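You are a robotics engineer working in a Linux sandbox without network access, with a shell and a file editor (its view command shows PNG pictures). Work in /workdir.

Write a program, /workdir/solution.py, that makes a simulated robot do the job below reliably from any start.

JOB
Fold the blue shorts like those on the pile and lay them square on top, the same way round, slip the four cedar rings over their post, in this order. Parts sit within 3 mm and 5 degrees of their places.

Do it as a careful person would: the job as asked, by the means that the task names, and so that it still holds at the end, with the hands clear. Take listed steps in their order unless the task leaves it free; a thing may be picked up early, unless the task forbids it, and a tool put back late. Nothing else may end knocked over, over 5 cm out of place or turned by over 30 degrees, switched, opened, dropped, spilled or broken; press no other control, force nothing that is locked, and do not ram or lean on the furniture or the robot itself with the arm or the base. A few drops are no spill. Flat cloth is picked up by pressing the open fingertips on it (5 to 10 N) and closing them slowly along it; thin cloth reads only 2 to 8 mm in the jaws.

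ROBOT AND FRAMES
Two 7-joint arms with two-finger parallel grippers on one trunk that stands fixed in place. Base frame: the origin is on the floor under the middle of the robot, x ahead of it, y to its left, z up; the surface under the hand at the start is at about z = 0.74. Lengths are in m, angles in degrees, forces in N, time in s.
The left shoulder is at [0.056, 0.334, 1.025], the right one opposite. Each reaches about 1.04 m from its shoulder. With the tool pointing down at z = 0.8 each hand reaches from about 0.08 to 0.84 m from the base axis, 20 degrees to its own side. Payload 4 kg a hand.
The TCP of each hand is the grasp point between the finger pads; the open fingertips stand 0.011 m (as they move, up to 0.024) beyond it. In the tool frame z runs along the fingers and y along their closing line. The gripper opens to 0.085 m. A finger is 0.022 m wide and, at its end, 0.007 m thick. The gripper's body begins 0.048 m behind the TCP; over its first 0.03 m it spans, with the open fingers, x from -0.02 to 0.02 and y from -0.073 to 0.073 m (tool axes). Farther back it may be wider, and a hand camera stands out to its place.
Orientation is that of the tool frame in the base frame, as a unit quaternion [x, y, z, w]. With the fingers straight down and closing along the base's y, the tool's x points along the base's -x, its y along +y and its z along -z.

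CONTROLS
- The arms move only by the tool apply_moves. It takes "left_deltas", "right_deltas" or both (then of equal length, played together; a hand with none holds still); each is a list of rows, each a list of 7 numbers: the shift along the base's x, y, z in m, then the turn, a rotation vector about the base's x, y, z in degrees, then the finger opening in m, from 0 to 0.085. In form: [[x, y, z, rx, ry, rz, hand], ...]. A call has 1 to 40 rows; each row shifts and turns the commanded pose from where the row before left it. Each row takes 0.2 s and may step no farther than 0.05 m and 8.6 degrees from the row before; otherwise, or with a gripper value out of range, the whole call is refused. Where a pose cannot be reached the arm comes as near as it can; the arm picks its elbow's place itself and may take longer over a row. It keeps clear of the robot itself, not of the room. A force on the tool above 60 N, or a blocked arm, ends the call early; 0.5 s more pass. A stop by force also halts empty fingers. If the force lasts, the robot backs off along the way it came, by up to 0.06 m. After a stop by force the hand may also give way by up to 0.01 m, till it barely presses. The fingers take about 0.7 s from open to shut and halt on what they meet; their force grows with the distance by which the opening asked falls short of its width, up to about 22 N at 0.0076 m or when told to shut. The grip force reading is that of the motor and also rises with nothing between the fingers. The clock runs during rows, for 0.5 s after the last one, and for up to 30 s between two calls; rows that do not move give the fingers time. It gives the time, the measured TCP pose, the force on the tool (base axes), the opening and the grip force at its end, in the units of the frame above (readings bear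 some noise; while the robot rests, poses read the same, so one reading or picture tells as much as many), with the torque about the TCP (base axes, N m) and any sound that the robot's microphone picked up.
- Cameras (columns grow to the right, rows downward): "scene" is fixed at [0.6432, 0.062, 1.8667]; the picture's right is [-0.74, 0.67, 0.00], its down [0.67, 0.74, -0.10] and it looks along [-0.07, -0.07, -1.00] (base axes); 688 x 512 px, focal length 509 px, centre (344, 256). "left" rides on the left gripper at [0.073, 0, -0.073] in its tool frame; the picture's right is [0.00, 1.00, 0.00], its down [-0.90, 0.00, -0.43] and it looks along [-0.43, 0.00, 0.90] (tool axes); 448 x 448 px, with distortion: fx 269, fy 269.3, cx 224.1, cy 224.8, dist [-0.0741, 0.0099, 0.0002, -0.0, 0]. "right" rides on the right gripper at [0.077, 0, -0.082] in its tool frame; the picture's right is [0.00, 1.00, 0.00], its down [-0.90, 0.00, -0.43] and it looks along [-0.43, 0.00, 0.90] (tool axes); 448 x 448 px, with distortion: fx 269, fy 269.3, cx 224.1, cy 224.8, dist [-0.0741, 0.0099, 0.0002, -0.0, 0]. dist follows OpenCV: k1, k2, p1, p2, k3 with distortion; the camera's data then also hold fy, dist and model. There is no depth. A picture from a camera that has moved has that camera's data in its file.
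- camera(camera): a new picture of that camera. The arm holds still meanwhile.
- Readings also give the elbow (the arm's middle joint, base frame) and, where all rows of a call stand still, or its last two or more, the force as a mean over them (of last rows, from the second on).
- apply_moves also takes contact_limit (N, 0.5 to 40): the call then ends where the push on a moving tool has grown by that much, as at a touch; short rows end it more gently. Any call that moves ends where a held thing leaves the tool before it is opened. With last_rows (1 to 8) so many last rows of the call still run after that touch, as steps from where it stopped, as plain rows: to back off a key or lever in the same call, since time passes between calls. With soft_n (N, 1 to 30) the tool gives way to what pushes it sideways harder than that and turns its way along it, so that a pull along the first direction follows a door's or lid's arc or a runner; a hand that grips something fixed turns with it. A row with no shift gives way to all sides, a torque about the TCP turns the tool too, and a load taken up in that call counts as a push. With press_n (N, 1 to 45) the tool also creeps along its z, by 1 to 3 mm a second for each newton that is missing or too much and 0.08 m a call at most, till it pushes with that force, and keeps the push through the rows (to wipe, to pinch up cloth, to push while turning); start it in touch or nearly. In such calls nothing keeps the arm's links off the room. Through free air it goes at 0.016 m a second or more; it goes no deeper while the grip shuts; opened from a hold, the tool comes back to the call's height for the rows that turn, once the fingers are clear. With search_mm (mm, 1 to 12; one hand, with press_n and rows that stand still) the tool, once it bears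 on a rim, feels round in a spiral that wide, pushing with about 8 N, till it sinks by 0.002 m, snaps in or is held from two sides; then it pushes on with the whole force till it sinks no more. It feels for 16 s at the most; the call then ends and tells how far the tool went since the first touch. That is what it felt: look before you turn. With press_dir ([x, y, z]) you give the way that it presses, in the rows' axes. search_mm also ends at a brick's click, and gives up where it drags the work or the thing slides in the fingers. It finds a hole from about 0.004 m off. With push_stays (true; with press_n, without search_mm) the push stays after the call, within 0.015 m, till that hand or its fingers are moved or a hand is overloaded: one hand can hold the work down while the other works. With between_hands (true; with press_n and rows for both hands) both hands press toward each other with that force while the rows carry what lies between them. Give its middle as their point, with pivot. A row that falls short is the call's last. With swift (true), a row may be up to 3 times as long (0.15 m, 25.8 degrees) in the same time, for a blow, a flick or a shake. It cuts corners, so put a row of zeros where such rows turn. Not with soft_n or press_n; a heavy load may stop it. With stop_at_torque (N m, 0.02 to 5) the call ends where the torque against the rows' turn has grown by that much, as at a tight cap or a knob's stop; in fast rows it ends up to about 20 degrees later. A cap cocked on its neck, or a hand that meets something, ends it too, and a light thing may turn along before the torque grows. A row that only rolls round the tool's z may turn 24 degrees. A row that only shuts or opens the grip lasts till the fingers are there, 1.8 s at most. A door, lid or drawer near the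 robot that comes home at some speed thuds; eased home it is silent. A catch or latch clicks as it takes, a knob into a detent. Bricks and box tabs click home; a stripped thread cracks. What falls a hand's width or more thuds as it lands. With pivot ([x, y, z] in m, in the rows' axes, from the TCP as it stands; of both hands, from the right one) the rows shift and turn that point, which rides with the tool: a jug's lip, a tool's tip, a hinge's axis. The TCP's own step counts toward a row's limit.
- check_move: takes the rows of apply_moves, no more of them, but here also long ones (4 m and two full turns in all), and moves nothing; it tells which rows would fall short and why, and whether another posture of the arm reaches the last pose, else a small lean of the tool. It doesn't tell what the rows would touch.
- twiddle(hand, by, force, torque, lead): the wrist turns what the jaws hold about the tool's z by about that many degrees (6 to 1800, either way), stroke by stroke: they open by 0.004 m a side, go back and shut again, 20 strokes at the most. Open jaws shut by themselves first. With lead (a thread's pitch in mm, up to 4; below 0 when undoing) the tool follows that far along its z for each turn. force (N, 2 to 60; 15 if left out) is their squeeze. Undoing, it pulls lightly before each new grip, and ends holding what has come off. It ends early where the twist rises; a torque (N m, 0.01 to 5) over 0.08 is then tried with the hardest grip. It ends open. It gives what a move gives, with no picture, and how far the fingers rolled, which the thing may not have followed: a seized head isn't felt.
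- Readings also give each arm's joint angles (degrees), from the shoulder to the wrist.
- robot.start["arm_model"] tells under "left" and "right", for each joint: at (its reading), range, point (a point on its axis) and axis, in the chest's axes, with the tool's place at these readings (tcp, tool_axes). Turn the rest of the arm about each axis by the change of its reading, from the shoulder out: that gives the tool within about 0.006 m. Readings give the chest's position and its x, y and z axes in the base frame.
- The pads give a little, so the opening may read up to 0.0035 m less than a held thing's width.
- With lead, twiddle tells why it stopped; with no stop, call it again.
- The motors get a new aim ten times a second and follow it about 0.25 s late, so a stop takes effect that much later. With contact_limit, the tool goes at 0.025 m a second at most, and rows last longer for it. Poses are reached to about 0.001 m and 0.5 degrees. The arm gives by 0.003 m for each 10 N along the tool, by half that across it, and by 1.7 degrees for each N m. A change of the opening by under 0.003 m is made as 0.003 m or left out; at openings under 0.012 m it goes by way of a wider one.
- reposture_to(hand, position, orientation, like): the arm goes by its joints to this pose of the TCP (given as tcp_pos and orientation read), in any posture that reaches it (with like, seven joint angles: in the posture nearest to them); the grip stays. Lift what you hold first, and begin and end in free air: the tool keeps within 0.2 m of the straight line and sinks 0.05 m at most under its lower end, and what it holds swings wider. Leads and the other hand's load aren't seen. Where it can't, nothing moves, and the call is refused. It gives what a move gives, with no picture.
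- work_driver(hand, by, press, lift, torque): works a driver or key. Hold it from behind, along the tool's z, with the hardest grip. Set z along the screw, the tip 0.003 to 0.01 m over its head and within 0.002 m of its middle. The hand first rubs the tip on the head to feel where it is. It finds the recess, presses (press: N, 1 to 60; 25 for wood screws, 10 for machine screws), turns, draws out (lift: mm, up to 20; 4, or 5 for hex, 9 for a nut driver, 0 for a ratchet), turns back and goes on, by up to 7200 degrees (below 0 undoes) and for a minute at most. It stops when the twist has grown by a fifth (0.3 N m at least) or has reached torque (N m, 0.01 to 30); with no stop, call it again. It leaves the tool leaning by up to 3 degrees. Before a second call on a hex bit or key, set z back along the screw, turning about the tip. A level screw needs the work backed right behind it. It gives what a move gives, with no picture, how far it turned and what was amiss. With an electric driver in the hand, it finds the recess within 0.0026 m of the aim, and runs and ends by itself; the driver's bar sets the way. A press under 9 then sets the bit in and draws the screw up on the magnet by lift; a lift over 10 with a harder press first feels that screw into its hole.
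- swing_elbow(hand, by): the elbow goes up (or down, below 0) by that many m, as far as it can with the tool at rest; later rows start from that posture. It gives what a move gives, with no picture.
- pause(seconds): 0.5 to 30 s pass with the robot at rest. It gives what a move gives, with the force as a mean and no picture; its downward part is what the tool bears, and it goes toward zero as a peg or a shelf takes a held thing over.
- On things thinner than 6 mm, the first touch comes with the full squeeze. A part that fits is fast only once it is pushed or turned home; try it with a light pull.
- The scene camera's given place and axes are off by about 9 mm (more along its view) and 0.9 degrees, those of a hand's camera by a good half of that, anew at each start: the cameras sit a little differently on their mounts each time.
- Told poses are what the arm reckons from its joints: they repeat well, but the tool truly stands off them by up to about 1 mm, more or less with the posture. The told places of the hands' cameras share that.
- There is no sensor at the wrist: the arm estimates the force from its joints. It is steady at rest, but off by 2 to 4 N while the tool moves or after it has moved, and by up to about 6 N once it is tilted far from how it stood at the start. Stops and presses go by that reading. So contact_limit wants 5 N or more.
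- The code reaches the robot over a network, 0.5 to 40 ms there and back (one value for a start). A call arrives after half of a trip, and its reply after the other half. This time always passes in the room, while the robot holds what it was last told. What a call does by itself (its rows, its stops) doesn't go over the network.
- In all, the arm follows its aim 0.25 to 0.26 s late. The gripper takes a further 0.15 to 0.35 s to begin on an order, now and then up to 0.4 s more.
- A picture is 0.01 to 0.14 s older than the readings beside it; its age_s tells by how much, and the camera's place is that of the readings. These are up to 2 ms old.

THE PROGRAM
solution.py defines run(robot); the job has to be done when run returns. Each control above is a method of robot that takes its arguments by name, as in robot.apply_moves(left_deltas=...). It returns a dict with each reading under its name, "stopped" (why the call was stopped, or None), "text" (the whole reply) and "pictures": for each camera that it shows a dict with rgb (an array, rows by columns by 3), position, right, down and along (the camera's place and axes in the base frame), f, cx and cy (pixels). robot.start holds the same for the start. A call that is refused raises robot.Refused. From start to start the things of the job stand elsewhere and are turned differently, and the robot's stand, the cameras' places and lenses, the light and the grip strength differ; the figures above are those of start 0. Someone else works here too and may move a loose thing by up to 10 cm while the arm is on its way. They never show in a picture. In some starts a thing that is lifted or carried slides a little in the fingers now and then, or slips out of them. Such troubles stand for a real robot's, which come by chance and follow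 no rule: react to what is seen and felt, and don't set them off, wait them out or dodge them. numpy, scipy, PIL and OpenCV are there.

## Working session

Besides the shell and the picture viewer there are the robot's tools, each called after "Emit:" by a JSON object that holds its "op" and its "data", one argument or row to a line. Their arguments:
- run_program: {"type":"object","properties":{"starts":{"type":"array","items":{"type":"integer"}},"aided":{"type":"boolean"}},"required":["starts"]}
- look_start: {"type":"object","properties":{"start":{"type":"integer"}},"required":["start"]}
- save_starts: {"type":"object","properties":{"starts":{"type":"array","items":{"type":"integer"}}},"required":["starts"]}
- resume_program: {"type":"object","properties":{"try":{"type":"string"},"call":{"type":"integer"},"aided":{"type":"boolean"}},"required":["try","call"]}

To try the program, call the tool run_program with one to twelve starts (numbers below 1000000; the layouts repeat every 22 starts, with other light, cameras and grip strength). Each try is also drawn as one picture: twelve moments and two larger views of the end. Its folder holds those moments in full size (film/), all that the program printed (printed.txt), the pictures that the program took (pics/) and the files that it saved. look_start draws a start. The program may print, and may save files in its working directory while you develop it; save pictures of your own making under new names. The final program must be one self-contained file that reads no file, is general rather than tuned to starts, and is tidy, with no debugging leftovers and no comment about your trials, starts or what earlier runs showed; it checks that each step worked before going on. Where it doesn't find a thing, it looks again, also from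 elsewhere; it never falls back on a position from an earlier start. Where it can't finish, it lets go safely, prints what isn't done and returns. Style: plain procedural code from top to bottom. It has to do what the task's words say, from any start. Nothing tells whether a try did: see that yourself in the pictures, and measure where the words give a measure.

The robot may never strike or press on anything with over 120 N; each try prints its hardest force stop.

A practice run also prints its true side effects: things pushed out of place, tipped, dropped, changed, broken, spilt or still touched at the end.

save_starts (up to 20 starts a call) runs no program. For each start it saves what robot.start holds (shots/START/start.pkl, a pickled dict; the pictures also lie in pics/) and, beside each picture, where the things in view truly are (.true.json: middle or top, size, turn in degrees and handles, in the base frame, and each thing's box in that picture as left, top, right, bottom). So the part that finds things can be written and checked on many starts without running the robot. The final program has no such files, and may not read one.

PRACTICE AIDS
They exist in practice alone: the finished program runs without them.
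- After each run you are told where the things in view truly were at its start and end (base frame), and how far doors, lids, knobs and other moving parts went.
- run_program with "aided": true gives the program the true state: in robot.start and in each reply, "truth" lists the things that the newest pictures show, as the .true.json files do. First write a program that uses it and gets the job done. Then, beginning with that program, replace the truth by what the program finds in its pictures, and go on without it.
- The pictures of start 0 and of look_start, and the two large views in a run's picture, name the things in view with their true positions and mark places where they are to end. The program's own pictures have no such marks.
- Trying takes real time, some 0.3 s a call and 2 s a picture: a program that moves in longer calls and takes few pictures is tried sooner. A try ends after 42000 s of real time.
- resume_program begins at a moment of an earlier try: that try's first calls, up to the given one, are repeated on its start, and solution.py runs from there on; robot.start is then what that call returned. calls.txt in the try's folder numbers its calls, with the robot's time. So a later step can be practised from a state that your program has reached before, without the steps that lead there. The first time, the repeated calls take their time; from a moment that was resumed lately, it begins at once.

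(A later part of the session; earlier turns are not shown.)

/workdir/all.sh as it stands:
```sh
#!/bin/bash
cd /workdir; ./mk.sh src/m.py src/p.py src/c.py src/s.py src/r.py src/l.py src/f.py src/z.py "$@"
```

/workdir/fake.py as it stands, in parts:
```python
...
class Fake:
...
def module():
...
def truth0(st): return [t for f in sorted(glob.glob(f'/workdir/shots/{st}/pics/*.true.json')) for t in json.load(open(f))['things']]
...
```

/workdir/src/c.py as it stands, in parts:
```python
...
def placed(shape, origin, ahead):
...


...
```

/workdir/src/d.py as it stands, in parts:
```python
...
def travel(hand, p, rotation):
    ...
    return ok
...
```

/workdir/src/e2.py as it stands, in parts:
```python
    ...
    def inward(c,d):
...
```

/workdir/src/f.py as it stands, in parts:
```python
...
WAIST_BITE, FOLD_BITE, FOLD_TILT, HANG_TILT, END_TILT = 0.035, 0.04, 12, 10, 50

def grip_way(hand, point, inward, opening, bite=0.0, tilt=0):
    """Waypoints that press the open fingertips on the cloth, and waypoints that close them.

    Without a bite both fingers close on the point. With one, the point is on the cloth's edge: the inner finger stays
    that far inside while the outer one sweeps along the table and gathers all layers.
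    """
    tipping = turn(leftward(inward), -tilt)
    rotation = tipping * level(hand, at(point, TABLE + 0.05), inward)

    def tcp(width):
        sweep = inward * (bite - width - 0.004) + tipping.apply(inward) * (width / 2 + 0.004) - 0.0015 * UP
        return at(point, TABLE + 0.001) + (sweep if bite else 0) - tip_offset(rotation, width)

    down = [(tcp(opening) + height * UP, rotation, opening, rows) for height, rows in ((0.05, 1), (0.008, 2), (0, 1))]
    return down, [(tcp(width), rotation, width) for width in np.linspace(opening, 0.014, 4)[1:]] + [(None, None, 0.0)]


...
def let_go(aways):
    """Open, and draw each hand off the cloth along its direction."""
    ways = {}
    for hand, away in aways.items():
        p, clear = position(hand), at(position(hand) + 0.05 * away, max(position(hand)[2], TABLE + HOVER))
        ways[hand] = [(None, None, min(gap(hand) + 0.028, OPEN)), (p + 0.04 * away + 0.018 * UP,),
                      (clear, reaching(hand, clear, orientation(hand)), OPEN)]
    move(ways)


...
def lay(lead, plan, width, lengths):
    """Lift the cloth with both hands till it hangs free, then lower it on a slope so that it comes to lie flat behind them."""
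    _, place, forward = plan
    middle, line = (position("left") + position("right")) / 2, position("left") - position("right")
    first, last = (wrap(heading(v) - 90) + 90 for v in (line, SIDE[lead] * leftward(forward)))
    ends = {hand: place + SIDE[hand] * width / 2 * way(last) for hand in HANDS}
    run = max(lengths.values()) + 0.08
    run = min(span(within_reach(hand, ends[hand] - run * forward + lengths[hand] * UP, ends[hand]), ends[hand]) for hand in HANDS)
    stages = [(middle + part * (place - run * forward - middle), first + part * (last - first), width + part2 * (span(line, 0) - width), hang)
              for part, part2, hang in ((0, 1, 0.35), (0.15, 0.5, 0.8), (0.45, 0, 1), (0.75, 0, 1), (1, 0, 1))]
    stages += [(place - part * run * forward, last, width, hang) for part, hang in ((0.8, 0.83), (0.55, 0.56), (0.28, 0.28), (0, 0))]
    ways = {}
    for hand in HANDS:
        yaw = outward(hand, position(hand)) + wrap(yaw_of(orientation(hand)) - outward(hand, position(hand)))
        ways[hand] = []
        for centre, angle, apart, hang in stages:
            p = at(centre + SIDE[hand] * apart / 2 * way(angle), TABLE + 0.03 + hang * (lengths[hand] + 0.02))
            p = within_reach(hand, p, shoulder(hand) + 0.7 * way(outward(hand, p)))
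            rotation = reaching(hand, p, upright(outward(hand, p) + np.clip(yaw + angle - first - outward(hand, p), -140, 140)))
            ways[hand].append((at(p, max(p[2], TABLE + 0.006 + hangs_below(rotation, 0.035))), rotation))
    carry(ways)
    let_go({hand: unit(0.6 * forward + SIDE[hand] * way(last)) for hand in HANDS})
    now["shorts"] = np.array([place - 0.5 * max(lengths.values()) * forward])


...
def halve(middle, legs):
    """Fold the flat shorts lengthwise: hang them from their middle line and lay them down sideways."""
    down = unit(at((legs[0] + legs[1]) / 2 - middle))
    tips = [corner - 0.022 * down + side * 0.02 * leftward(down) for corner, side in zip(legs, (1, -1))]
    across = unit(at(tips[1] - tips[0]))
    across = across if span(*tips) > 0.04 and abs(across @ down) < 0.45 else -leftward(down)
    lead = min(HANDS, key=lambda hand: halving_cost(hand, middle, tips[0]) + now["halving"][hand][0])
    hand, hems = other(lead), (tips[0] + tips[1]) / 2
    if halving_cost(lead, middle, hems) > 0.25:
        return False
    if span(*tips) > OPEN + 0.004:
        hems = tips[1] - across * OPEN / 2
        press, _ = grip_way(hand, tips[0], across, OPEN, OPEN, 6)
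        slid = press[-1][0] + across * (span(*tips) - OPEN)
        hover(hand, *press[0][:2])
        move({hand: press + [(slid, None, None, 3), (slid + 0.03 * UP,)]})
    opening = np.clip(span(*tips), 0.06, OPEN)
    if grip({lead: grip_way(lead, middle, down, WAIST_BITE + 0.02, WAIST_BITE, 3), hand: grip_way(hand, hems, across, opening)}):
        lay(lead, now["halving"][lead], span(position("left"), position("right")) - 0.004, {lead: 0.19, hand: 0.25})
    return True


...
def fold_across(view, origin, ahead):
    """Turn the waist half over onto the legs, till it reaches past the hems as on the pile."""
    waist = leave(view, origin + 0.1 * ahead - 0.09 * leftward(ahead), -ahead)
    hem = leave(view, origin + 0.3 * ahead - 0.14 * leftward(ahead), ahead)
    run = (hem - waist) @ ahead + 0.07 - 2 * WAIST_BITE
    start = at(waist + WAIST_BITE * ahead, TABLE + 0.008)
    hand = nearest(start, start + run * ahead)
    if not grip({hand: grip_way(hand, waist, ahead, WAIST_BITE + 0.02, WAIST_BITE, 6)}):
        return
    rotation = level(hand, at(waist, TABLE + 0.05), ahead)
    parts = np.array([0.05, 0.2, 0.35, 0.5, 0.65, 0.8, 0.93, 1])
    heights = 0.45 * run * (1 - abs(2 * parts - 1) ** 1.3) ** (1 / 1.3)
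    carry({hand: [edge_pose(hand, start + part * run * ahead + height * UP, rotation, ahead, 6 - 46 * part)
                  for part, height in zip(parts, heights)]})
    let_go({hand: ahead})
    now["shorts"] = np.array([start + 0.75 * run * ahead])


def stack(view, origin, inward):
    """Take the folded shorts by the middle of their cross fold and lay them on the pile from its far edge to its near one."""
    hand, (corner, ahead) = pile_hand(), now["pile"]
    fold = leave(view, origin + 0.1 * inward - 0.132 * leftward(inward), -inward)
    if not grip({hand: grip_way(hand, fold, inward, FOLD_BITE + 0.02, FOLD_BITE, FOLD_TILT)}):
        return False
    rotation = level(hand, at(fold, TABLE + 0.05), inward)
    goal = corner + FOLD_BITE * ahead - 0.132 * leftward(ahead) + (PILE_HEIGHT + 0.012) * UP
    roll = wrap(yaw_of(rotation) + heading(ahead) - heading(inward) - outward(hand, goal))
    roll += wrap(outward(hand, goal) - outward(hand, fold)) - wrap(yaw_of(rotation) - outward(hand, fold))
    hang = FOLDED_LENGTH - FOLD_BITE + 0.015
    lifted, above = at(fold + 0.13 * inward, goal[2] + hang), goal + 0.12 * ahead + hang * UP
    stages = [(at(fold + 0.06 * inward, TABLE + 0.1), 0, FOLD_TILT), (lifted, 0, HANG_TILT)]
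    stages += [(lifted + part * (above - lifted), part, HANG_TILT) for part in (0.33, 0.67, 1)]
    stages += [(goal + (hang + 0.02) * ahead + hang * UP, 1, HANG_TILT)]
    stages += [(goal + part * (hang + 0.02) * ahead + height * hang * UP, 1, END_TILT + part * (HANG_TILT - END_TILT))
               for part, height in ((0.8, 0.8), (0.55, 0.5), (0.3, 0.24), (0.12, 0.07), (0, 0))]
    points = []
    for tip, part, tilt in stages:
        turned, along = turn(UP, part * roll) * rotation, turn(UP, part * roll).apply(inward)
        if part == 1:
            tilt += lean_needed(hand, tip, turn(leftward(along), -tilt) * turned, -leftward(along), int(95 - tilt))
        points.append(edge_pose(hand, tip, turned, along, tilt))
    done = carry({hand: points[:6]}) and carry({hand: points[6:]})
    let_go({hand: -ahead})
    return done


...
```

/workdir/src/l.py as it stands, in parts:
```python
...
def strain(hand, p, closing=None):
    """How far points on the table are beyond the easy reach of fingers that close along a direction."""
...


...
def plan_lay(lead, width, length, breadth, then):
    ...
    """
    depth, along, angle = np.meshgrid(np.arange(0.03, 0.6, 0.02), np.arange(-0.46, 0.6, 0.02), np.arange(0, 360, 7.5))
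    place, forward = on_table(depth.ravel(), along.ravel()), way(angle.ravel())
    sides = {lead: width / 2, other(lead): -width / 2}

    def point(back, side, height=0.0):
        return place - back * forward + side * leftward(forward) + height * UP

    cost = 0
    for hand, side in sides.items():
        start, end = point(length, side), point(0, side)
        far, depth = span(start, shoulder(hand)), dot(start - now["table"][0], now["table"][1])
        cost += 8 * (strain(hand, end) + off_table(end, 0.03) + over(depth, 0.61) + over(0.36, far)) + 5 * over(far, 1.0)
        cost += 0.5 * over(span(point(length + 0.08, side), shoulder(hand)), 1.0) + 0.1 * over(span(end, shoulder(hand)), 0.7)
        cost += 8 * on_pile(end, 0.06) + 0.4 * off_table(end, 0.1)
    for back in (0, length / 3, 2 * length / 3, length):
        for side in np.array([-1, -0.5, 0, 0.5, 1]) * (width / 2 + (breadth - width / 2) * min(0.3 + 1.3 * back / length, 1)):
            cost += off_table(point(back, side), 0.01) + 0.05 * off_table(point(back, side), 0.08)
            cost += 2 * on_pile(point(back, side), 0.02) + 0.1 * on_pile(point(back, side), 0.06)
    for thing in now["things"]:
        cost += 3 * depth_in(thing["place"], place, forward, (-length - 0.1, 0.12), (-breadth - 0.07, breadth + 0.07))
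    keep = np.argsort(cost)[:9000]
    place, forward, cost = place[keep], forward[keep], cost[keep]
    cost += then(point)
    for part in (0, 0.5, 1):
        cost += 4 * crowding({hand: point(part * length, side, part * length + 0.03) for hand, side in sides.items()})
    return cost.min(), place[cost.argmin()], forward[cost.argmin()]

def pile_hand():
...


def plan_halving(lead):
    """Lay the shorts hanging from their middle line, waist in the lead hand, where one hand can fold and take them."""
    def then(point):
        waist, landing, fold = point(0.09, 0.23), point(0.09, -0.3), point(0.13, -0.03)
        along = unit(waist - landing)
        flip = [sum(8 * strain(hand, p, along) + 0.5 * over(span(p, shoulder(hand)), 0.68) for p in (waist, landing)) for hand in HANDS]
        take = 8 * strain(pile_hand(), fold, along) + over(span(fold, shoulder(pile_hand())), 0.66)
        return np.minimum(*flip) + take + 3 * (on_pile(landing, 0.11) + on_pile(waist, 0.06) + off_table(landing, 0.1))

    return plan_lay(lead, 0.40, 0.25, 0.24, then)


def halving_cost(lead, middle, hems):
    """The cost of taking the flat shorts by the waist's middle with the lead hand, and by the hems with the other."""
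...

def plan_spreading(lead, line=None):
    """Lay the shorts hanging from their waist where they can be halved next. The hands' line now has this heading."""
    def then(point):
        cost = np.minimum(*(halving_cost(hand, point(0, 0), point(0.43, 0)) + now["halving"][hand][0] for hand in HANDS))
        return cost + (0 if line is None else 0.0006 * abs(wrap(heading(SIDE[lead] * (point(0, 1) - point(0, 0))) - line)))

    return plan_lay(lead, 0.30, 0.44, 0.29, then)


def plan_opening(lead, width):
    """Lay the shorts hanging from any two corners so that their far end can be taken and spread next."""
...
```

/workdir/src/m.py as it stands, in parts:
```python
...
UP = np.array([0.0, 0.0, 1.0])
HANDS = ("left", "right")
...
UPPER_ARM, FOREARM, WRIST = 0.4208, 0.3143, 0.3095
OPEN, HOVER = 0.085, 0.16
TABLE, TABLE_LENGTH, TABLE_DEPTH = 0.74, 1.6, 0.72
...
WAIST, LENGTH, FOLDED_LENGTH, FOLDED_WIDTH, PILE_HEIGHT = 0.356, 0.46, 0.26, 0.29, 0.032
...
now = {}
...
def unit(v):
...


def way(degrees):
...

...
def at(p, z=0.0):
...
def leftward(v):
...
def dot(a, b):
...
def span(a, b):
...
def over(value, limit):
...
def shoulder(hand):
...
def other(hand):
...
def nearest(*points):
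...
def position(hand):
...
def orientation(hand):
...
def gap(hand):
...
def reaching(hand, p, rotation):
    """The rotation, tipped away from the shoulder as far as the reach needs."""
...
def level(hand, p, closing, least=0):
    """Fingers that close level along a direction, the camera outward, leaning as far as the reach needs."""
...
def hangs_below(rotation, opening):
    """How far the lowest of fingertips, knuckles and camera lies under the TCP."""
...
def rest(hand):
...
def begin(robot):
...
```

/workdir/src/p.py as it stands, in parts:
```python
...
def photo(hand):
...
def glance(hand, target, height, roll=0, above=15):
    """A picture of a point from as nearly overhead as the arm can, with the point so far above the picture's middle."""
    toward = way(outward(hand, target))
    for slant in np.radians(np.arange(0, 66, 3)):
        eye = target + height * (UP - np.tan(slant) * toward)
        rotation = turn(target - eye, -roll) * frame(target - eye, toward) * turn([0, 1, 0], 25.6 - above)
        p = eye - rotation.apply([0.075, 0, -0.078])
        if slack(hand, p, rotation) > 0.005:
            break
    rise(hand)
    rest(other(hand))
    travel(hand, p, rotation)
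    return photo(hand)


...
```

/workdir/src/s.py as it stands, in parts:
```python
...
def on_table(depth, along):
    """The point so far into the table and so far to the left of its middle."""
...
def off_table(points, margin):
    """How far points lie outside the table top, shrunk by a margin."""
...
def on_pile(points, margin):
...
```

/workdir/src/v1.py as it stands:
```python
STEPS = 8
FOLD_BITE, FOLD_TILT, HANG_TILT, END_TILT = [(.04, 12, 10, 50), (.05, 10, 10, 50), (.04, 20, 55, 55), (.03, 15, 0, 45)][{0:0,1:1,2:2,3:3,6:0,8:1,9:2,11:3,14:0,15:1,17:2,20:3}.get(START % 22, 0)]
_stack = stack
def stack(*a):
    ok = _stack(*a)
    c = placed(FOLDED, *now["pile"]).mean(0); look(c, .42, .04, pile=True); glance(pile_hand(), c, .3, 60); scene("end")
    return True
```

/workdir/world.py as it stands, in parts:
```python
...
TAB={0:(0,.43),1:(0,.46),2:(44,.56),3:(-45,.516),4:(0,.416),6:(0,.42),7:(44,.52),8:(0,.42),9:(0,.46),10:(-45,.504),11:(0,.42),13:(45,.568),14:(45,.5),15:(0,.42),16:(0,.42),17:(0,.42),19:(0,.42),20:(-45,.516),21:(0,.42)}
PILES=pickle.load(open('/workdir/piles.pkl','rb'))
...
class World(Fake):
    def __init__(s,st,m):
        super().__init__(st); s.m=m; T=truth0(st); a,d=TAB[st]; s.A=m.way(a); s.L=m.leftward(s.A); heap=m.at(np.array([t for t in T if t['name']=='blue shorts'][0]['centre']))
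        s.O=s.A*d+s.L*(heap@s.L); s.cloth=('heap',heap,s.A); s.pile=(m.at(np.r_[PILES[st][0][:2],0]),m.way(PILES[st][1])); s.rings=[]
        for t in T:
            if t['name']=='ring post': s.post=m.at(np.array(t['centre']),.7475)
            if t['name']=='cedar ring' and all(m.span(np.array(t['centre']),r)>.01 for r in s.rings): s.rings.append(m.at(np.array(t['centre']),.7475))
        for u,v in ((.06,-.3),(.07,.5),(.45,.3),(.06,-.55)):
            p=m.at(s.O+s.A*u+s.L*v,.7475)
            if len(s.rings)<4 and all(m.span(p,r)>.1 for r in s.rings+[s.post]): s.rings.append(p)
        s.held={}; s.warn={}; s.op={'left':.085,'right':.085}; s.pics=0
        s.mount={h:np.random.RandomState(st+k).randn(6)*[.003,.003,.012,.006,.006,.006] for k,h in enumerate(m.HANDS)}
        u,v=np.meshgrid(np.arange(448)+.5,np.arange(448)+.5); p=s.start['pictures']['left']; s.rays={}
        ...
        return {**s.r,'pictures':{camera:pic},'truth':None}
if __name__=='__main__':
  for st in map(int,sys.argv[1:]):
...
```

```bash
cd /workdir && cat > plans.py <<'E'
import sys,numpy as np,cv2,pickle
from fake import module,truth0,Fake
from world import TAB,PILES
FLAT=np.array([(0,-.178),(.04,-.185),(.26,-.27),(.46,-.285),(.46,-.03),(.28,0),(.46,.03),(.46,.285),(.26,.27),(.04,.185),(0,.178)])
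def setup(st):
    m=module(); m.begin(Fake(st)); T=truth0(st); a,d=TAB[st]; A=m.way(a); L=m.leftward(A); heap=m.at(np.array([t for t in T if t['name']=='blue shorts'][0]['centre']))
    m.now.update(table=(m.at(A*d+L*(heap@L),.74),A),pile=(m.at(np.r_[PILES[st][0][:2],0],.74),m.way(PILES[st][1])),things=[]); return m,heap
if __name__=='__main__':
  ims=[]
  for st in map(int,sys.argv[1:]):
    m,heap=setup(st); im=np.full((330,400,3),255,np.uint8); S=200
    px=lambda P: np.round(np.c_[200-np.atleast_2d(P)[:,1]*S,290-np.atleast_2d(P)[:,0]*S]).astype(np.int32)
    def poly(P,c): cv2.polylines(im,[px(P)],True,c,1,cv2.LINE_AA)
    poly(np.array([m.on_table(u,v) for u,v in ((0,-.8),(0,.8),(.72,.8),(.72,-.8))]),(0,0,0)); poly(m.placed(m.FOLDED,*m.now['pile']),(200,0,0))
    for h in m.HANDS: cv2.circle(im,tuple(px(m.shoulder(h))[0]),int(.7*S),(200,200,200)); cv2.circle(im,tuple(px(m.shoulder(h))[0]),3,(0,0,0),-1)
    H=m.now['halving']={h:m.plan_halving(h) for h in m.HANDS}; Sp=m.now['spreading']={h:m.plan_spreading(h) for h in m.HANDS}; O={h:m.plan_opening(h,.3) for h in m.HANDS}
    print(st,*[f"{n} "+' '.join(f"{h[0]}{D[h][0]:.2f}" for h in D) for n,D in (('half',H),('spread',Sp),('open',O))],sep=' | ')
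    c,p,f=min(Sp.values(),key=lambda x:x[0]); poly(m.placed(FLAT,p,-f),(0,150,0))
    lead=min(m.HANDS,key=lambda h:m.halving_cost(h,p,p-.43*f)+H[h][0]); c,p,f=H[lead]; poly(m.placed(m.HALVED,p+m.leftward(f)*.23,-m.leftward(f)),(0,0,255))
    c,p,f=min(O.values(),key=lambda x:x[0]); poly(m.placed(np.array([(0,-.15),(.42,-.23),(.42,.23),(0,.15)]),p,-f),(0,200,255))
    cv2.putText(im,f"{st} lead {lead}",(5,15),0,.5,(0,0,0)); ims.append(im)
  while len(ims)%3: ims.append(ims[0]*0+255)
  cv2.imwrite('v/a.png',np.vstack([np.hstack(ims[k:k+3]) for k in range(0,len(ims),3)]))
E
python plans.py 11 0 1 2 3 14
```

```text
Traceback (most recent call last):
  File "/workdir/plans.py", line 11, in <module>
    m,heap=setup(st); im=np.full((330,400,3),255,np.uint8); S=200
           ~~~~~^^^^
  File "/workdir/plans.py", line 6, in setup
    m=module(); m.begin(Fake(st)); T=truth0(st); a,d=TAB[st]; A=m.way(a); L=m.leftward(A); heap=m.at(np.array([t for t in T if t['name']=='blue shorts'][0]['centre']))
  File "/workdir/fake.py", line 26, in module
    sp=importlib.util.spec_from_file_location('s','/workdir/solution.py'); m=importlib.util.module_from_spec(sp); sp.loader.exec_module(m); return m
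                                                                                                                  ~~~~~~~~~~~~~~~~~~~~~^^^
  File "/workdir/solution.py", line 1388, in <module>
    START = int(os.getcwd().split("start")[-1].split("_")[0])
ValueError: invalid literal for int() with base 10: '/workdir'
```

View /workdir/v/a.png

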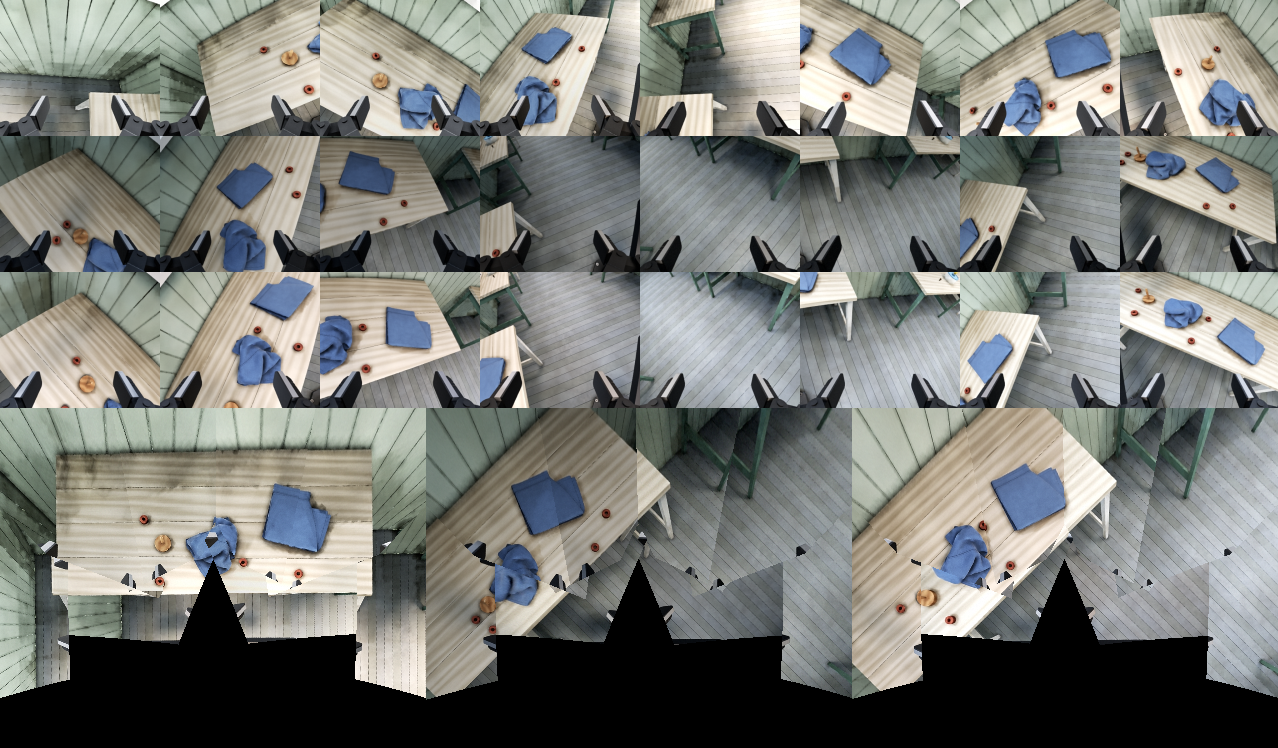

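```bash
cd /workdir && sed -i 's|^START = .*|START = int(("x_start0" + os.getcwd()).split("start")[-1].split("_")[0].split("/")[0])|' src/d.py && ./all.sh && python plans.py 11 0 1 2 3 14
```

```text
11 | half l0.04 r0.08 | spread l0.23 r0.17 | open l0.22 r0.25
0 | half l0.06 r0.09 | spread l0.27 r0.22 | open l0.27 r0.30
1 | half l0.05 r0.06 | spread l0.28 r0.44 | open l0.48 r0.32
2 | half l0.19 r0.08 | spread l1.02 r1.17 | open l1.47 r1.16
3 | half l0.05 r0.05 | spread l0.34 r0.53 | open l0.60 r0.38
14 | half l0.03 r0.03 | spread l0.46 r0.42 | open l0.50 r0.49
```

View /workdir/v/a.png

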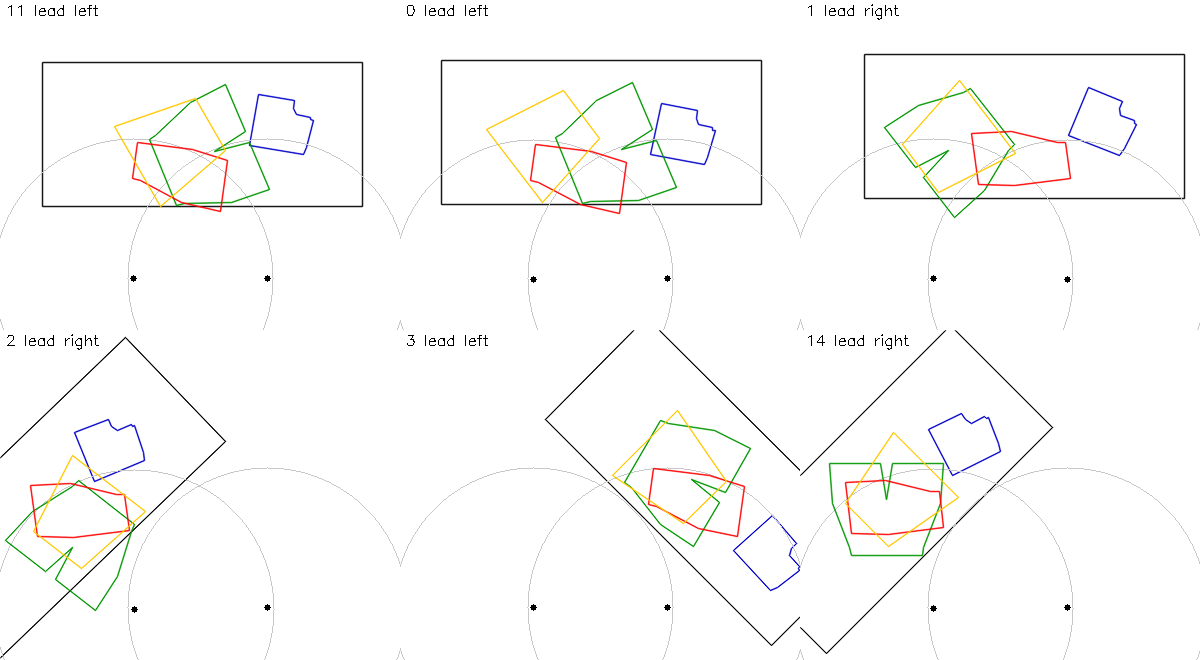

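```bash
cd /workdir && for s in 11 0 2 3; do echo == $s; grep WARN /tmp/x_start$s/log.txt | awk '{k=$2 $3; if(c[k]++<2) print}' | cut -c1-170; done; grep -A3 "> open_out" /tmp/x_start11/log.txt | cut -c1-200 | head; grep -n "move\|MOVE" /tmp/x_start11/log.txt | sed -n 1,400p | grep "l:.*r:" | head -4 | cut -c1-200
```

```text
== 11
WARN ['reach', 'spread'] 0.035 [[0.988, -0.002, 0.792], 48, -37] [[0.673, -0.183, 0.788], 0, 113]
WARN ['reach', 'spread'] 0.02 [[0.991, -0.002, 0.828], 53, -37] [[0.671, -0.186, 0.825], 0, 113]
WARN ['reach', 'fold_across'] 0.018 [[0.534, -0.217, 0.813], 7, -8] [[0.388, -0.565, 1.025], 0, -35]
WARN ['reach', 'fold_across'] 0.016 [[0.534, -0.217, 0.792], 7, -8] [[0.388, -0.565, 1.025], 0, -35]
== 0
WARN ['reach', 'open_out'] 0.03 [[0.995, 0.018, 0.801], 50, -159] [[0.71, -0.146, 0.788], 0, -105]
WARN ['reach', 'open_out'] 0.018 [[0.998, 0.018, 0.834], 55, -158] [[0.708, -0.149, 0.825], 0, -105]
WARN ['close', 'spread'] 0.012 [[0.885, 0.272, 0.89], 28, -54] [[0.57, 0.268, 0.89], 17, 90]
WARN ['close', 'spread'] 0.052 [[0.885, 0.272, 0.931], 26, -54] [[0.57, 0.268, 0.931], 18, 90]
WARN ['reach', 'thread'] 0.019 [[0.384, 0.563, 1.025], 0, 35] [[0.401, -0.447, 0.9], 26, -18]
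== 2
WARN ['close', 'open_out'] 0.016 [[0.648, 0.663, 1.138], 16, 37] [[0.418, 0.533, 1.138], 60, 77]
WARN ['close', 'open_out'] 0.009 [[0.666, 0.655, 1.161], 20, 40] [[0.443, 0.515, 1.161], 61, 79]
WARN ['close', 'spread'] 0.01 [[0.646, 0.628, 1.138], 14, -55] [[0.391, 0.453, 1.138], 44, 114]
WARN ['close', 'spread'] 0.014 [[0.612, 0.651, 1.161], 14, -54] [[0.366, 0.472, 1.161], 48, 115]
WARN ['reach', 'fold_across'] 0.027 [[0.452, 0.909, 0.793], 27, 13] [[0.392, -0.563, 1.025], 0, -35]
WARN ['reach', 'fold_across'] 0.015 [[0.452, 0.912, 0.829], 26, 13] [[0.392, -0.563, 1.025], 0, -35]
== 3
WARN ['reach', 'open_out'] 0.019 [[0.445, -0.496, 0.797], 44, -23] [[0.707, -0.697, 0.788], 0, 10]
WARN ['reach', 'open_out'] 0.008 [[0.442, -0.495, 0.831], 44, -23] [[0.708, -0.7, 0.825], 3, 10]
WARN ['close', 'spread'] 0.006 [[0.449, -0.574, 1.23], 84, 34] [[0.711, -0.736, 1.23], 40, 56]
WARN ['reach', 'spread'] 0.035 [[0.696, -0.103, 0.793], 16, 34] [[1.011, -0.285, 0.798], 38, 56]
WARN ['reach', 'spread'] 0.02 [[0.694, -0.1, 0.829], 16, 34] [[1.014, -0.285, 0.832], 43, 56]
WARN ['reach', 'fold_across'] 0.02 [[0.391, 0.563, 1.025], 0, 35] [[0.568, -0.755, 0.795], 38, -16]
WARN ['reach', 'fold_across'] 0.01 [[0.391, 0.563, 1.025], 0, 35] [[0.567, -0.759, 0.83], 37, -17]
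WARN ['reach', 'stack'] 0.023 [[0.391, 0.563, 1.025], 0, 35] [[0.246, -0.732, 0.818], 47, 18]
WARN ['reach', 'stack'] 0.023 [[0.391, 0.563, 1.025], 0, 35] [[0.242, -0.728, 0.859], 47, 18]
WARN ['reach', 'thread'] 0.014 [[0.391, 0.563, 1.025], 0, 35] [[0.033, -0.686, 0.9], 24, -95]
> open_out real=9 <view> 0
   move t=127.2 real=10 l:[0.558, 0.059, 0.762] lean0 F[0.0, 0.0, 0.0] g0.05 r:[0.803, -0.036, 0.764] lean16 F[0.0, 0.0, 0.0] g0.05 
   move t=128.5 real=10 l:[0.558, 0.059, 0.765] lean0 F[0.0, 0.0, 0.0] g0.006 r:[0.803, -0.037, 0.767] lean16 F[0.0, 0.0, 0.0] g0.006 
< grip True
67:   move t=127.2 real=10 l:[0.558, 0.059, 0.762] lean0 F[0.0, 0.0, 0.0] g0.05 r:[0.803, -0.036, 0.764] lean16 F[0.0, 0.0, 0.0] g0.05 
68:   move t=128.5 real=10 l:[0.558, 0.059, 0.765] lean0 F[0.0, 0.0, 0.0] g0.006 r:[0.803, -0.037, 0.767] lean16 F[0.0, 0.0, 0.0] g0.006 
71:   move t=137.7 real=10 l:[0.652, 0.398, 0.77] lean0 F[0.0, 0.0, 0.0] g0.006 r:[0.493, 0.191, 0.77] lean0 F[0.0, 0.0, 0.0] g0.006 
72:   move t=139.2 real=10 l:[0.658, 0.447, 0.9] lean0 F[0.0, 0.0, 0.0] g0.085 r:[0.447, 0.172, 0.9] lean0 F[0.0, 0.0, 0.0] g0.085 
```

```bash
cd /workdir && python - <<'E'
s=open('src/l.py').read()
old=s[s.index('    cost = 0\n    for hand, side in sides.items():'):s.index('    for thing in now["things"]:')]
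new='''    cost = 0
    for hand, side in sides.items():
        start, end = point(length, side), point(0, side)
        far, depth = span(start, shoulder(hand)), dot(start - now["table"][0], now["table"][1])
        cost += 8 * (strain(hand, end) + off_table(end, -0.07) + on_pile(end, 0.06) + over(depth, 0.61) + over(0.36, far))
        cost += 5 * over(far, 1.0) + 0.5 * over(span(point(length + 0.08, side), shoulder(hand)), 1.0)
        cost += 0.1 * over(span(end, shoulder(hand)), 0.7) + 0.5 * off_table(end, 0.05)
    for back in np.linspace(0, length, 4):
        for side, weight in ((-1, 0.3), (-0.5, 1.5), (0, 3), (0.5, 1.5), (1, 0.3)):
            p = point(back, side * (width / 2 + (breadth - width / 2) * min(0.3 + 1.3 * back / length, 1)))
            cost += weight * (off_table(p, 0.02) + 2 * on_pile(p, 0.02)) + 0.03 * off_table(p, 0.08) + 0.1 * on_pile(p, 0.06)
'''
s=s.replace(old,new)
s=s.replace('''        return np.minimum(*flip) + take + 3 * (on_pile(landing, 0.11) + on_pile(waist, 0.06) + off_table(landing, 0.1))
''','''        rim = [point(back, side) for back, side in ((0, 0.24), (0.19, 0.24), (0.29, -0.24), (0, -0.24), (0, -0.3), (0.19, -0.3))]
        return np.minimum(*flip) + take + sum(3 * (off_table(p, 0.03) + on_pile(p, 0.05)) for p in rim)
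''')
s=s.replace('''        cost = np.minimum(*(halving_cost(hand, point(0, 0), point(0.43, 0)) + now["halving"][hand][0] for hand in HANDS))
''','''        cost = np.minimum(*(halving_cost(hand, point(0, 0), point(0.43, 0)) + now["halving"][hand][0] for hand in HANDS))
        cost += 6 * (off_table(point(0, 0), 0.06) + off_table(point(0.45, 0), 0.09) + on_pile(point(0.45, 0), 0.1))
''')
open('src/l.py','w').write(s)
s=open('src/f.py').read()
s=s.replace('''    rotation = tipping * level(hand, at(point, TABLE + 0.05), inward)

    def tcp''','''    rotation = tipping * grip_level(hand, point, inward, tilt)

    def tcp''')
s=s.replace('''def grip_way(hand''','''def grip_level(hand, point, inward, tilt):
    """The level rotation for a grip at a point, leaning enough to reach it once tilted toward inward."""
    return level(hand, at(point, TABLE + 0.07) - WRIST * np.sin(np.radians(tilt)) * inward, inward)


def grip_way(hand''')
s=s.replace('''        p, clear = position(hand), at(position(hand) + 0.05 * away, max(position(hand)[2], TABLE + HOVER))
        ways[hand] = [(None, None, min(gap(hand) + 0.028, OPEN)), (p + 0.04 * away + 0.018 * UP,),
                      (clear, reaching(hand, clear, orientation(hand)), OPEN)]
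''','''        p, rotation = position(hand), orientation(hand)
        off, clear = p + 0.04 * away + 0.018 * UP, at(p + 0.05 * away, max(p[2] + 0.018, TABLE + HOVER))
        ways[hand] = [(None, None, min(gap(hand) + 0.028, OPEN)), (off, reaching(hand, off, rotation)),
                      (clear, reaching(hand, clear, rotation), OPEN)]
''')
s=s.replace('''    hand = nearest(start, start + run * ahead)
''','''    hand = min(HANDS, key=lambda hand: flip_cost(hand, waist, start + run * ahead))
''').replace("rotation = level(hand, at(waist, TABLE + 0.05), ahead)","rotation = grip_level(hand, waist, ahead, 6)").replace("rotation = level(hand, at(fold, TABLE + 0.05), inward)","rotation = grip_level(hand, fold, inward, FOLD_TILT)")
open('src/f.py','w').write(s)
s=open('src/l.py').read()
s=s.replace('''        along = unit(waist - landing)
        flip = [sum(8 * strain(hand, p, along) + 0.5 * over(span(p, shoulder(hand)), 0.68) for p in (waist, landing)) for hand in HANDS]
        take = 8 * strain(pile_hand(), fold, along) + over(span(fold, shoulder(pile_hand())), 0.66)
''','''        flip = [flip_cost(hand, waist, landing) for hand in HANDS]
        take = 8 * strain(pile_hand(), fold, unit(waist - landing)) + over(span(fold, shoulder(pile_hand())), 0.66)
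''').replace('''def plan_halving(lead):''','''def flip_cost(hand, waist, landing):
    along = unit(at(landing - waist))
    return sum(8 * strain(hand, p, along) + 0.5 * over(span(p, shoulder(hand)), 0.68) for p in (waist - 0.03 * along, landing))


def plan_halving(lead):''')
open('src/l.py','w').write(s)
s=open('src/p.py').read()
s=s.replace('''    travel(hand, p, rotation)
    return photo(hand)''','''    travel(hand, p, rotation)
    rest(other(hand))
    return photo(hand)''')
open('src/p.py','w').write(s)
E
./all.sh && python plans.py 11 0 1 2 7 13 14 3 10 20 9 6
```

```text
11 | half l0.07 r0.05 | spread l0.15 r0.14 | open l0.21 r0.16
0 | half l0.08 r0.07 | spread l0.18 r0.17 | open l0.26 r0.19
1 | half l0.07 r0.05 | spread l0.19 r0.17 | open l0.26 r0.21
2 | half l0.33 r0.10 | spread l0.66 r0.86 | open l1.08 r0.77
7 | half l0.16 r0.04 | spread l0.44 r0.28 | open l0.48 r0.48
13 | half l0.37 r0.11 | spread l0.62 r0.82 | open l1.02 r0.71
14 | half l0.09 r0.02 | spread l0.37 r0.19 | open l0.26 r0.38
3 | half l0.04 r0.05 | spread l0.26 r0.38 | open l0.46 r0.28
10 | half l0.03 r0.04 | spread l0.24 r0.19 | open l0.25 r0.27
20 | half l0.07 r0.08 | spread l0.31 r0.44 | open l0.52 r0.33
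9 | half l0.07 r0.07 | spread l0.20 r0.19 | open l0.27 r0.22
6 | half l0.08 r0.06 | spread l0.15 r0.17 | open l0.24 r0.16
```

View /workdir/v/a.png

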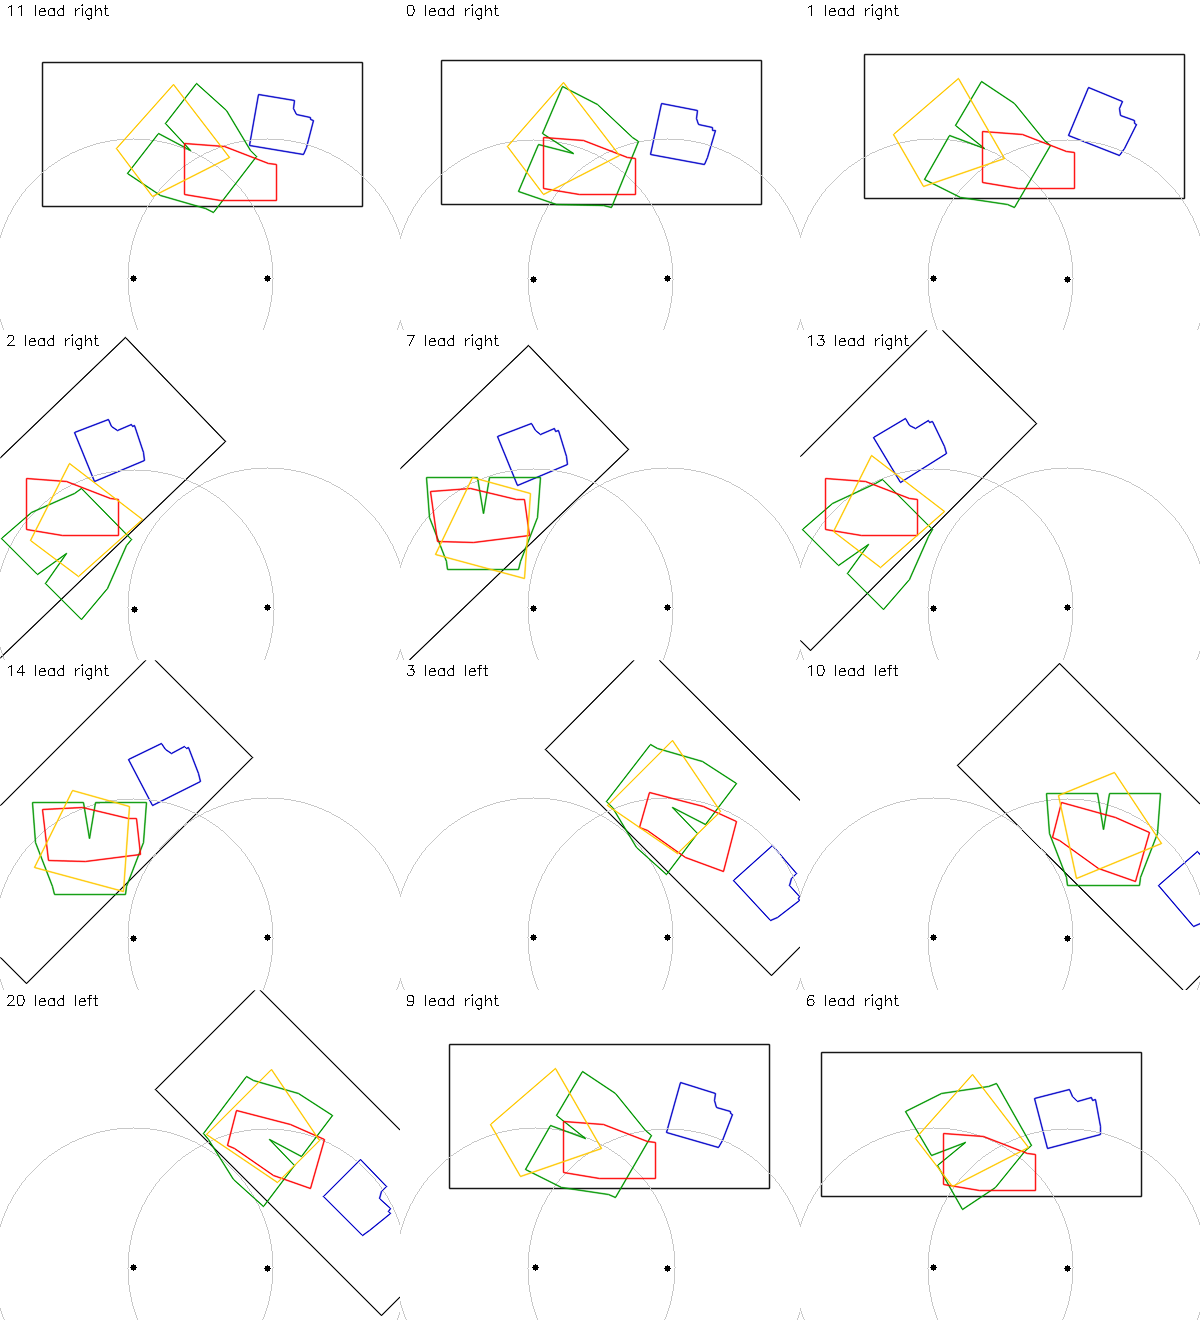

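```bash
cd /workdir && python - <<'E'
s=open('src/l.py').read()
s=s.replace("8 * (strain(hand, end) + off_table(end, -0.07) + on_pile(end, 0.06) + over(depth, 0.61) + over(0.36, far))","8 * (strain(hand, end) + off_table(end, -0.07) + over(depth, 0.61) + over(0.36, far))")
s=s.replace("+ 0.5 * off_table(end, 0.05)","+ 0.5 * (off_table(end, 0.05) + on_pile(end, 0.06))")
s=s.replace("((-1, 0.3), (-0.5, 1.5), (0, 3), (0.5, 1.5), (1, 0.3))","((-1, 0.3), (-0.65, 2), (0, 3), (0.65, 2), (1, 0.3))")
s=s.replace("cost += weight * (off_table(p, 0.02) + 2 * on_pile(p, 0.02)) + 0.03 * off_table(p, 0.08) + 0.1 * on_pile(p, 0.06)","cost += weight * off_table(p, 0.02) + 0.03 * off_table(p, 0.08) + (0.4 if side else 5) * on_pile(p, 0.06)")
open('src/l.py','w').write(s)
s=open('src/f.py').read()
s=s.replace("ways[hand].append((at(p, max(p[2], TABLE + 0.006 + hangs_below(rotation, 0.035))), rotation))","""ground = TABLE + 0.006 + PILE_HEIGHT * (on_pile(p, 0.05) > 0)
            ways[hand].append((at(p, max(p[2], ground + hangs_below(rotation, 0.035))), rotation))""")
open('src/f.py','w').write(s)
E
./all.sh && python plans.py 2 13 7 14 3 20
```

```text
2 | half l0.32 r0.10 | spread l0.76 r0.92 | open l1.27 r0.87
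13 | half l0.35 r0.12 | spread l0.79 r0.90 | open l1.22 r0.93
7 | half l0.13 r0.05 | spread l0.47 r0.36 | open l0.55 r0.51
14 | half l0.09 r0.02 | spread l0.39 r0.23 | open l0.30 r0.42
3 | half l0.04 r0.05 | spread l0.26 r0.35 | open l0.42 r0.29
20 | half l0.07 r0.08 | spread l0.31 r0.43 | open l0.51 r0.34
```

View /workdir/v/a.png

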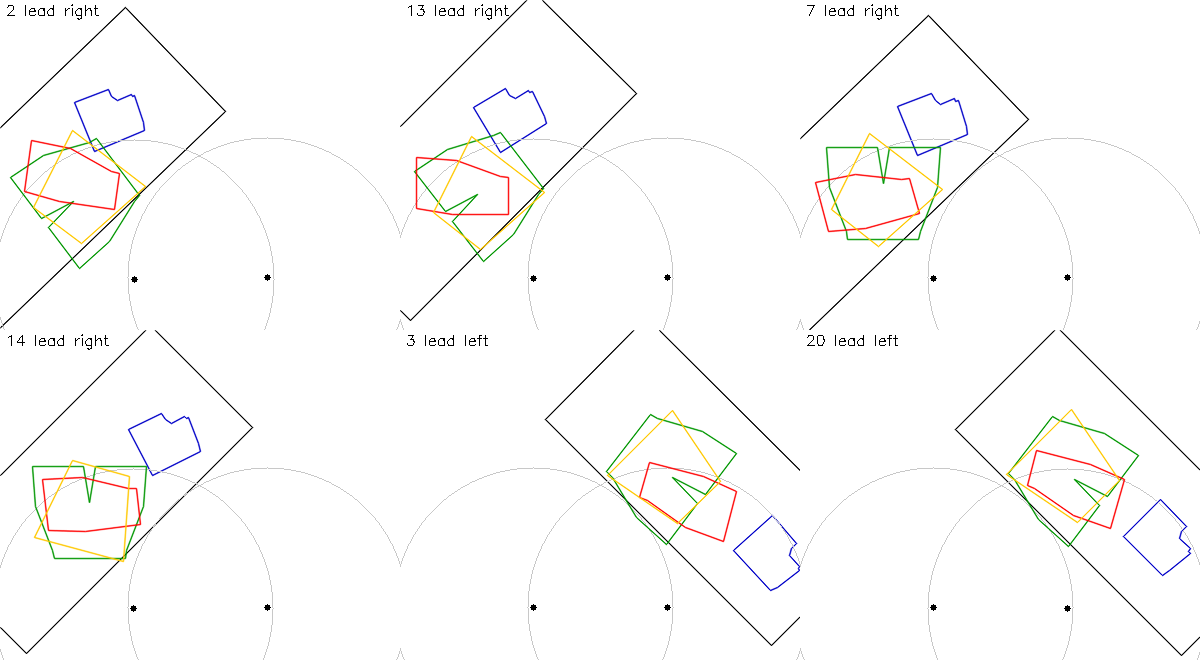

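```bash
cd /workdir && python - <<'E'
s=open('src/l.py').read()
s=s.replace("halving_cost(hand, point(0, 0), point(0.43, 0))","halving_cost(hand, point(-0.02, 0), point(0.42, 0))")
open('src/l.py','w').write(s)
s=open('src/f.py').read()
s=s.replace("if halving_cost(lead, middle, hems) > 0.25:","if halving_cost(lead, middle, hems) > 0.5:")
open('src/f.py','w').write(s)
E
./all.sh src/d.py src/v1.py; (python world.py 0 1 2 3 4 6 7 8 9 10 > /tmp/a.txt 2>&1 & python world.py 11 13 14 15 16 17 19 20 21 > /tmp/b.txt 2>&1; wait); cat /tmp/a.txt /tmp/b.txt | sed "s/('j7', '[a-z_]*'): [0-9.]*,* *//g; s/'//g; s/ pile 0.000.*//"
```

```text
0 | open:r c0.23 u0.15 v0.28 h128 | flat:l c0.22 u0.39 v-0.06 h-60 | HALVED:r c0.07 u0.03 v0.06 h-180
    {(reach, thread): 0.019} rings [1.3, 1.5, 2.6, 2.3]
1 | open:l c0.34 u0.47 v0.14 h15 | flat:r c0.28 u0.11 v0.28 h120 | HALVED:l c0.08 u0.31 v0.10 h15
    {(reach, halve): 0.03} rings [0.9, 1.0, 2.3, 1.9]
2 | open:r c0.85 u0.13 v0.22 h106 | flat:l c0.74 u0.19 v-0.18 h-89 | HALVED:r c0.10 u0.21 v0.08 h128
    {(close, open_out): 0.007, (close, spread): 0.045} rings [0.5, 1.2, 1.4, 1.8]
3 | open:r c0.33 u0.25 v-0.02 h-90 | flat:l c0.33 u0.21 v0.38 h90 | HALVED:l c0.04 u0.33 v0.08 h30
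    {(close, spread): 0.006, (reach, stack): 0.135, (reach, thread): 0.014} rings [2.3, 0.3, 2.1, 1.8]
4 | open:r c0.73 u0.17 v0.30 h120 | flat:l c0.72 u0.43 v-0.08 h-60 | HALVED:r c0.40 u0.07 v0.00 h-173
    {(close, spread): 0.06, (reach, stack): 0.019, } rings [2.1, 2.4, 2.3, 1.1]
6 | open:r c0.19 u0.19 v0.30 h120 | flat:r c0.21 u0.14 v-0.20 h-120 | HALVED:r c0.07 u0.05 v-0.00 h-180
    {} rings [1.4, 1.4, 2.0, 0.9]
7 | open:r c0.51 u0.17 v0.20 h106 | flat:l c0.47 u0.19 v-0.24 h-96 | HALVED:r c0.05 u0.15 v0.12 h151
    {(close, open_out): 0.002, (close, spread): 0.052} rings [1.3, 1.5, 1.2, 2.3]
8 | open:r c0.18 u0.15 v0.34 h128 | flat:l c0.18 u0.41 v0.04 h-60 | HALVED:r c0.05 u0.05 v0.12 h-180
    {(reach, thread): 0.014} rings [1.4, 0.7, 1.4, 0.7]
9 | open:l c0.28 u0.49 v0.08 h15 | flat:r c0.23 u0.13 v-0.12 h-120 | HALVED:r c0.07 u0.05 v0.00 h-180
    {(reach, halve): 0.03} rings [1.9, 1.0, 0.9, 0.9]
10 | open:l c0.31 u0.37 v0.30 h68 | flat:r c0.23 u0.09 v-0.14 h-135 | HALVED:l c0.03 u0.35 v0.10 h30
    {(reach, halve): 0.011, } rings [1.1, 1.9, 1.1, 1.9]
11 | open:r c0.25 u0.17 v0.26 h128 | flat:l c0.24 u0.42 v-0.00 h-60 | HALVED:r c0.08 u0.06 v0.07 h-180
    {} rings [0.9, 1.0, 0.8, 1.4]
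13 | open:r c0.87 u0.15 v0.30 h98 | flat:l c0.75 u0.19 v-0.08 h-90 | HALVED:r c0.11 u0.23 v0.14 h128
    {(close, open_out): 0.005, (close, spread): 0.051} rings [1.1, 1.3, 1.4, 2.9]
14 | open:l c0.30 u0.37 v-0.14 h-60 | flat:r c0.26 u0.11 v0.22 h135 | HALVED:r c0.02 u0.19 v0.12 h142
    {(close, open_out): 0.007} rings [1.0, 0.9, 1.3, 1.0]
15 | open:r c0.16 u0.15 v0.30 h128 | flat:l c0.16 u0.41 v-0.00 h-60 | HALVED:r c0.05 u0.05 v0.08 h-180
    {} rings [1.1, 1.0, 2.7, 2.2]
16 | open:r c0.18 u0.14 v0.31 h120 | flat:l c0.18 u0.39 v-0.00 h-60 | HALVED:r c0.05 u0.05 v0.13 h-180
    {} rings [0.9, 0.8, 2.1, 2.2] pile 0.0 t=346.0 pics=55 cpu=14
17 | open:l c0.17 u0.37 v0.24 h60 | flat:r c0.13 u0.15 v-0.08 h-120 | HALVED:r c0.03 u0.11 v-0.02 h-165
    {(reach, halve): 0.025, (reach, thread): 0.068} rings [1.3, 1.3, 0.7, 0.4]
19 | open:l c0.13 u0.37 v0.26 h60 | flat:r c0.10 u0.15 v-0.08 h-120 | HALVED:r c0.01 u0.11 v-0.04 h-165
    {(reach, halve): 0.019} rings [1.3, 1.3, 2.4, 2.3]
20 | open:r c0.39 u0.25 v0.04 h-90 | flat:l c0.38 u0.21 v0.44 h105 | HALVED:l c0.07 u0.33 v0.24 h38
    {(close, spread): 0.014, (reach, stack): 0.068, (reach, thread): 0.023} rings [2.2, 1.9, 2.3, 2.4]
21 | open:r c0.21 u0.19 v0.34 h120 | flat:r c0.24 u0.07 v-0.02 h-158 | HALVED:r c0.07 u0.05 v0.04 h-180
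    {(reach, halve): 0.043, (close, halve): 0.007, (reach, stack): 0.024} rings [1.2, 1.3, 2.1, 2.5]
```

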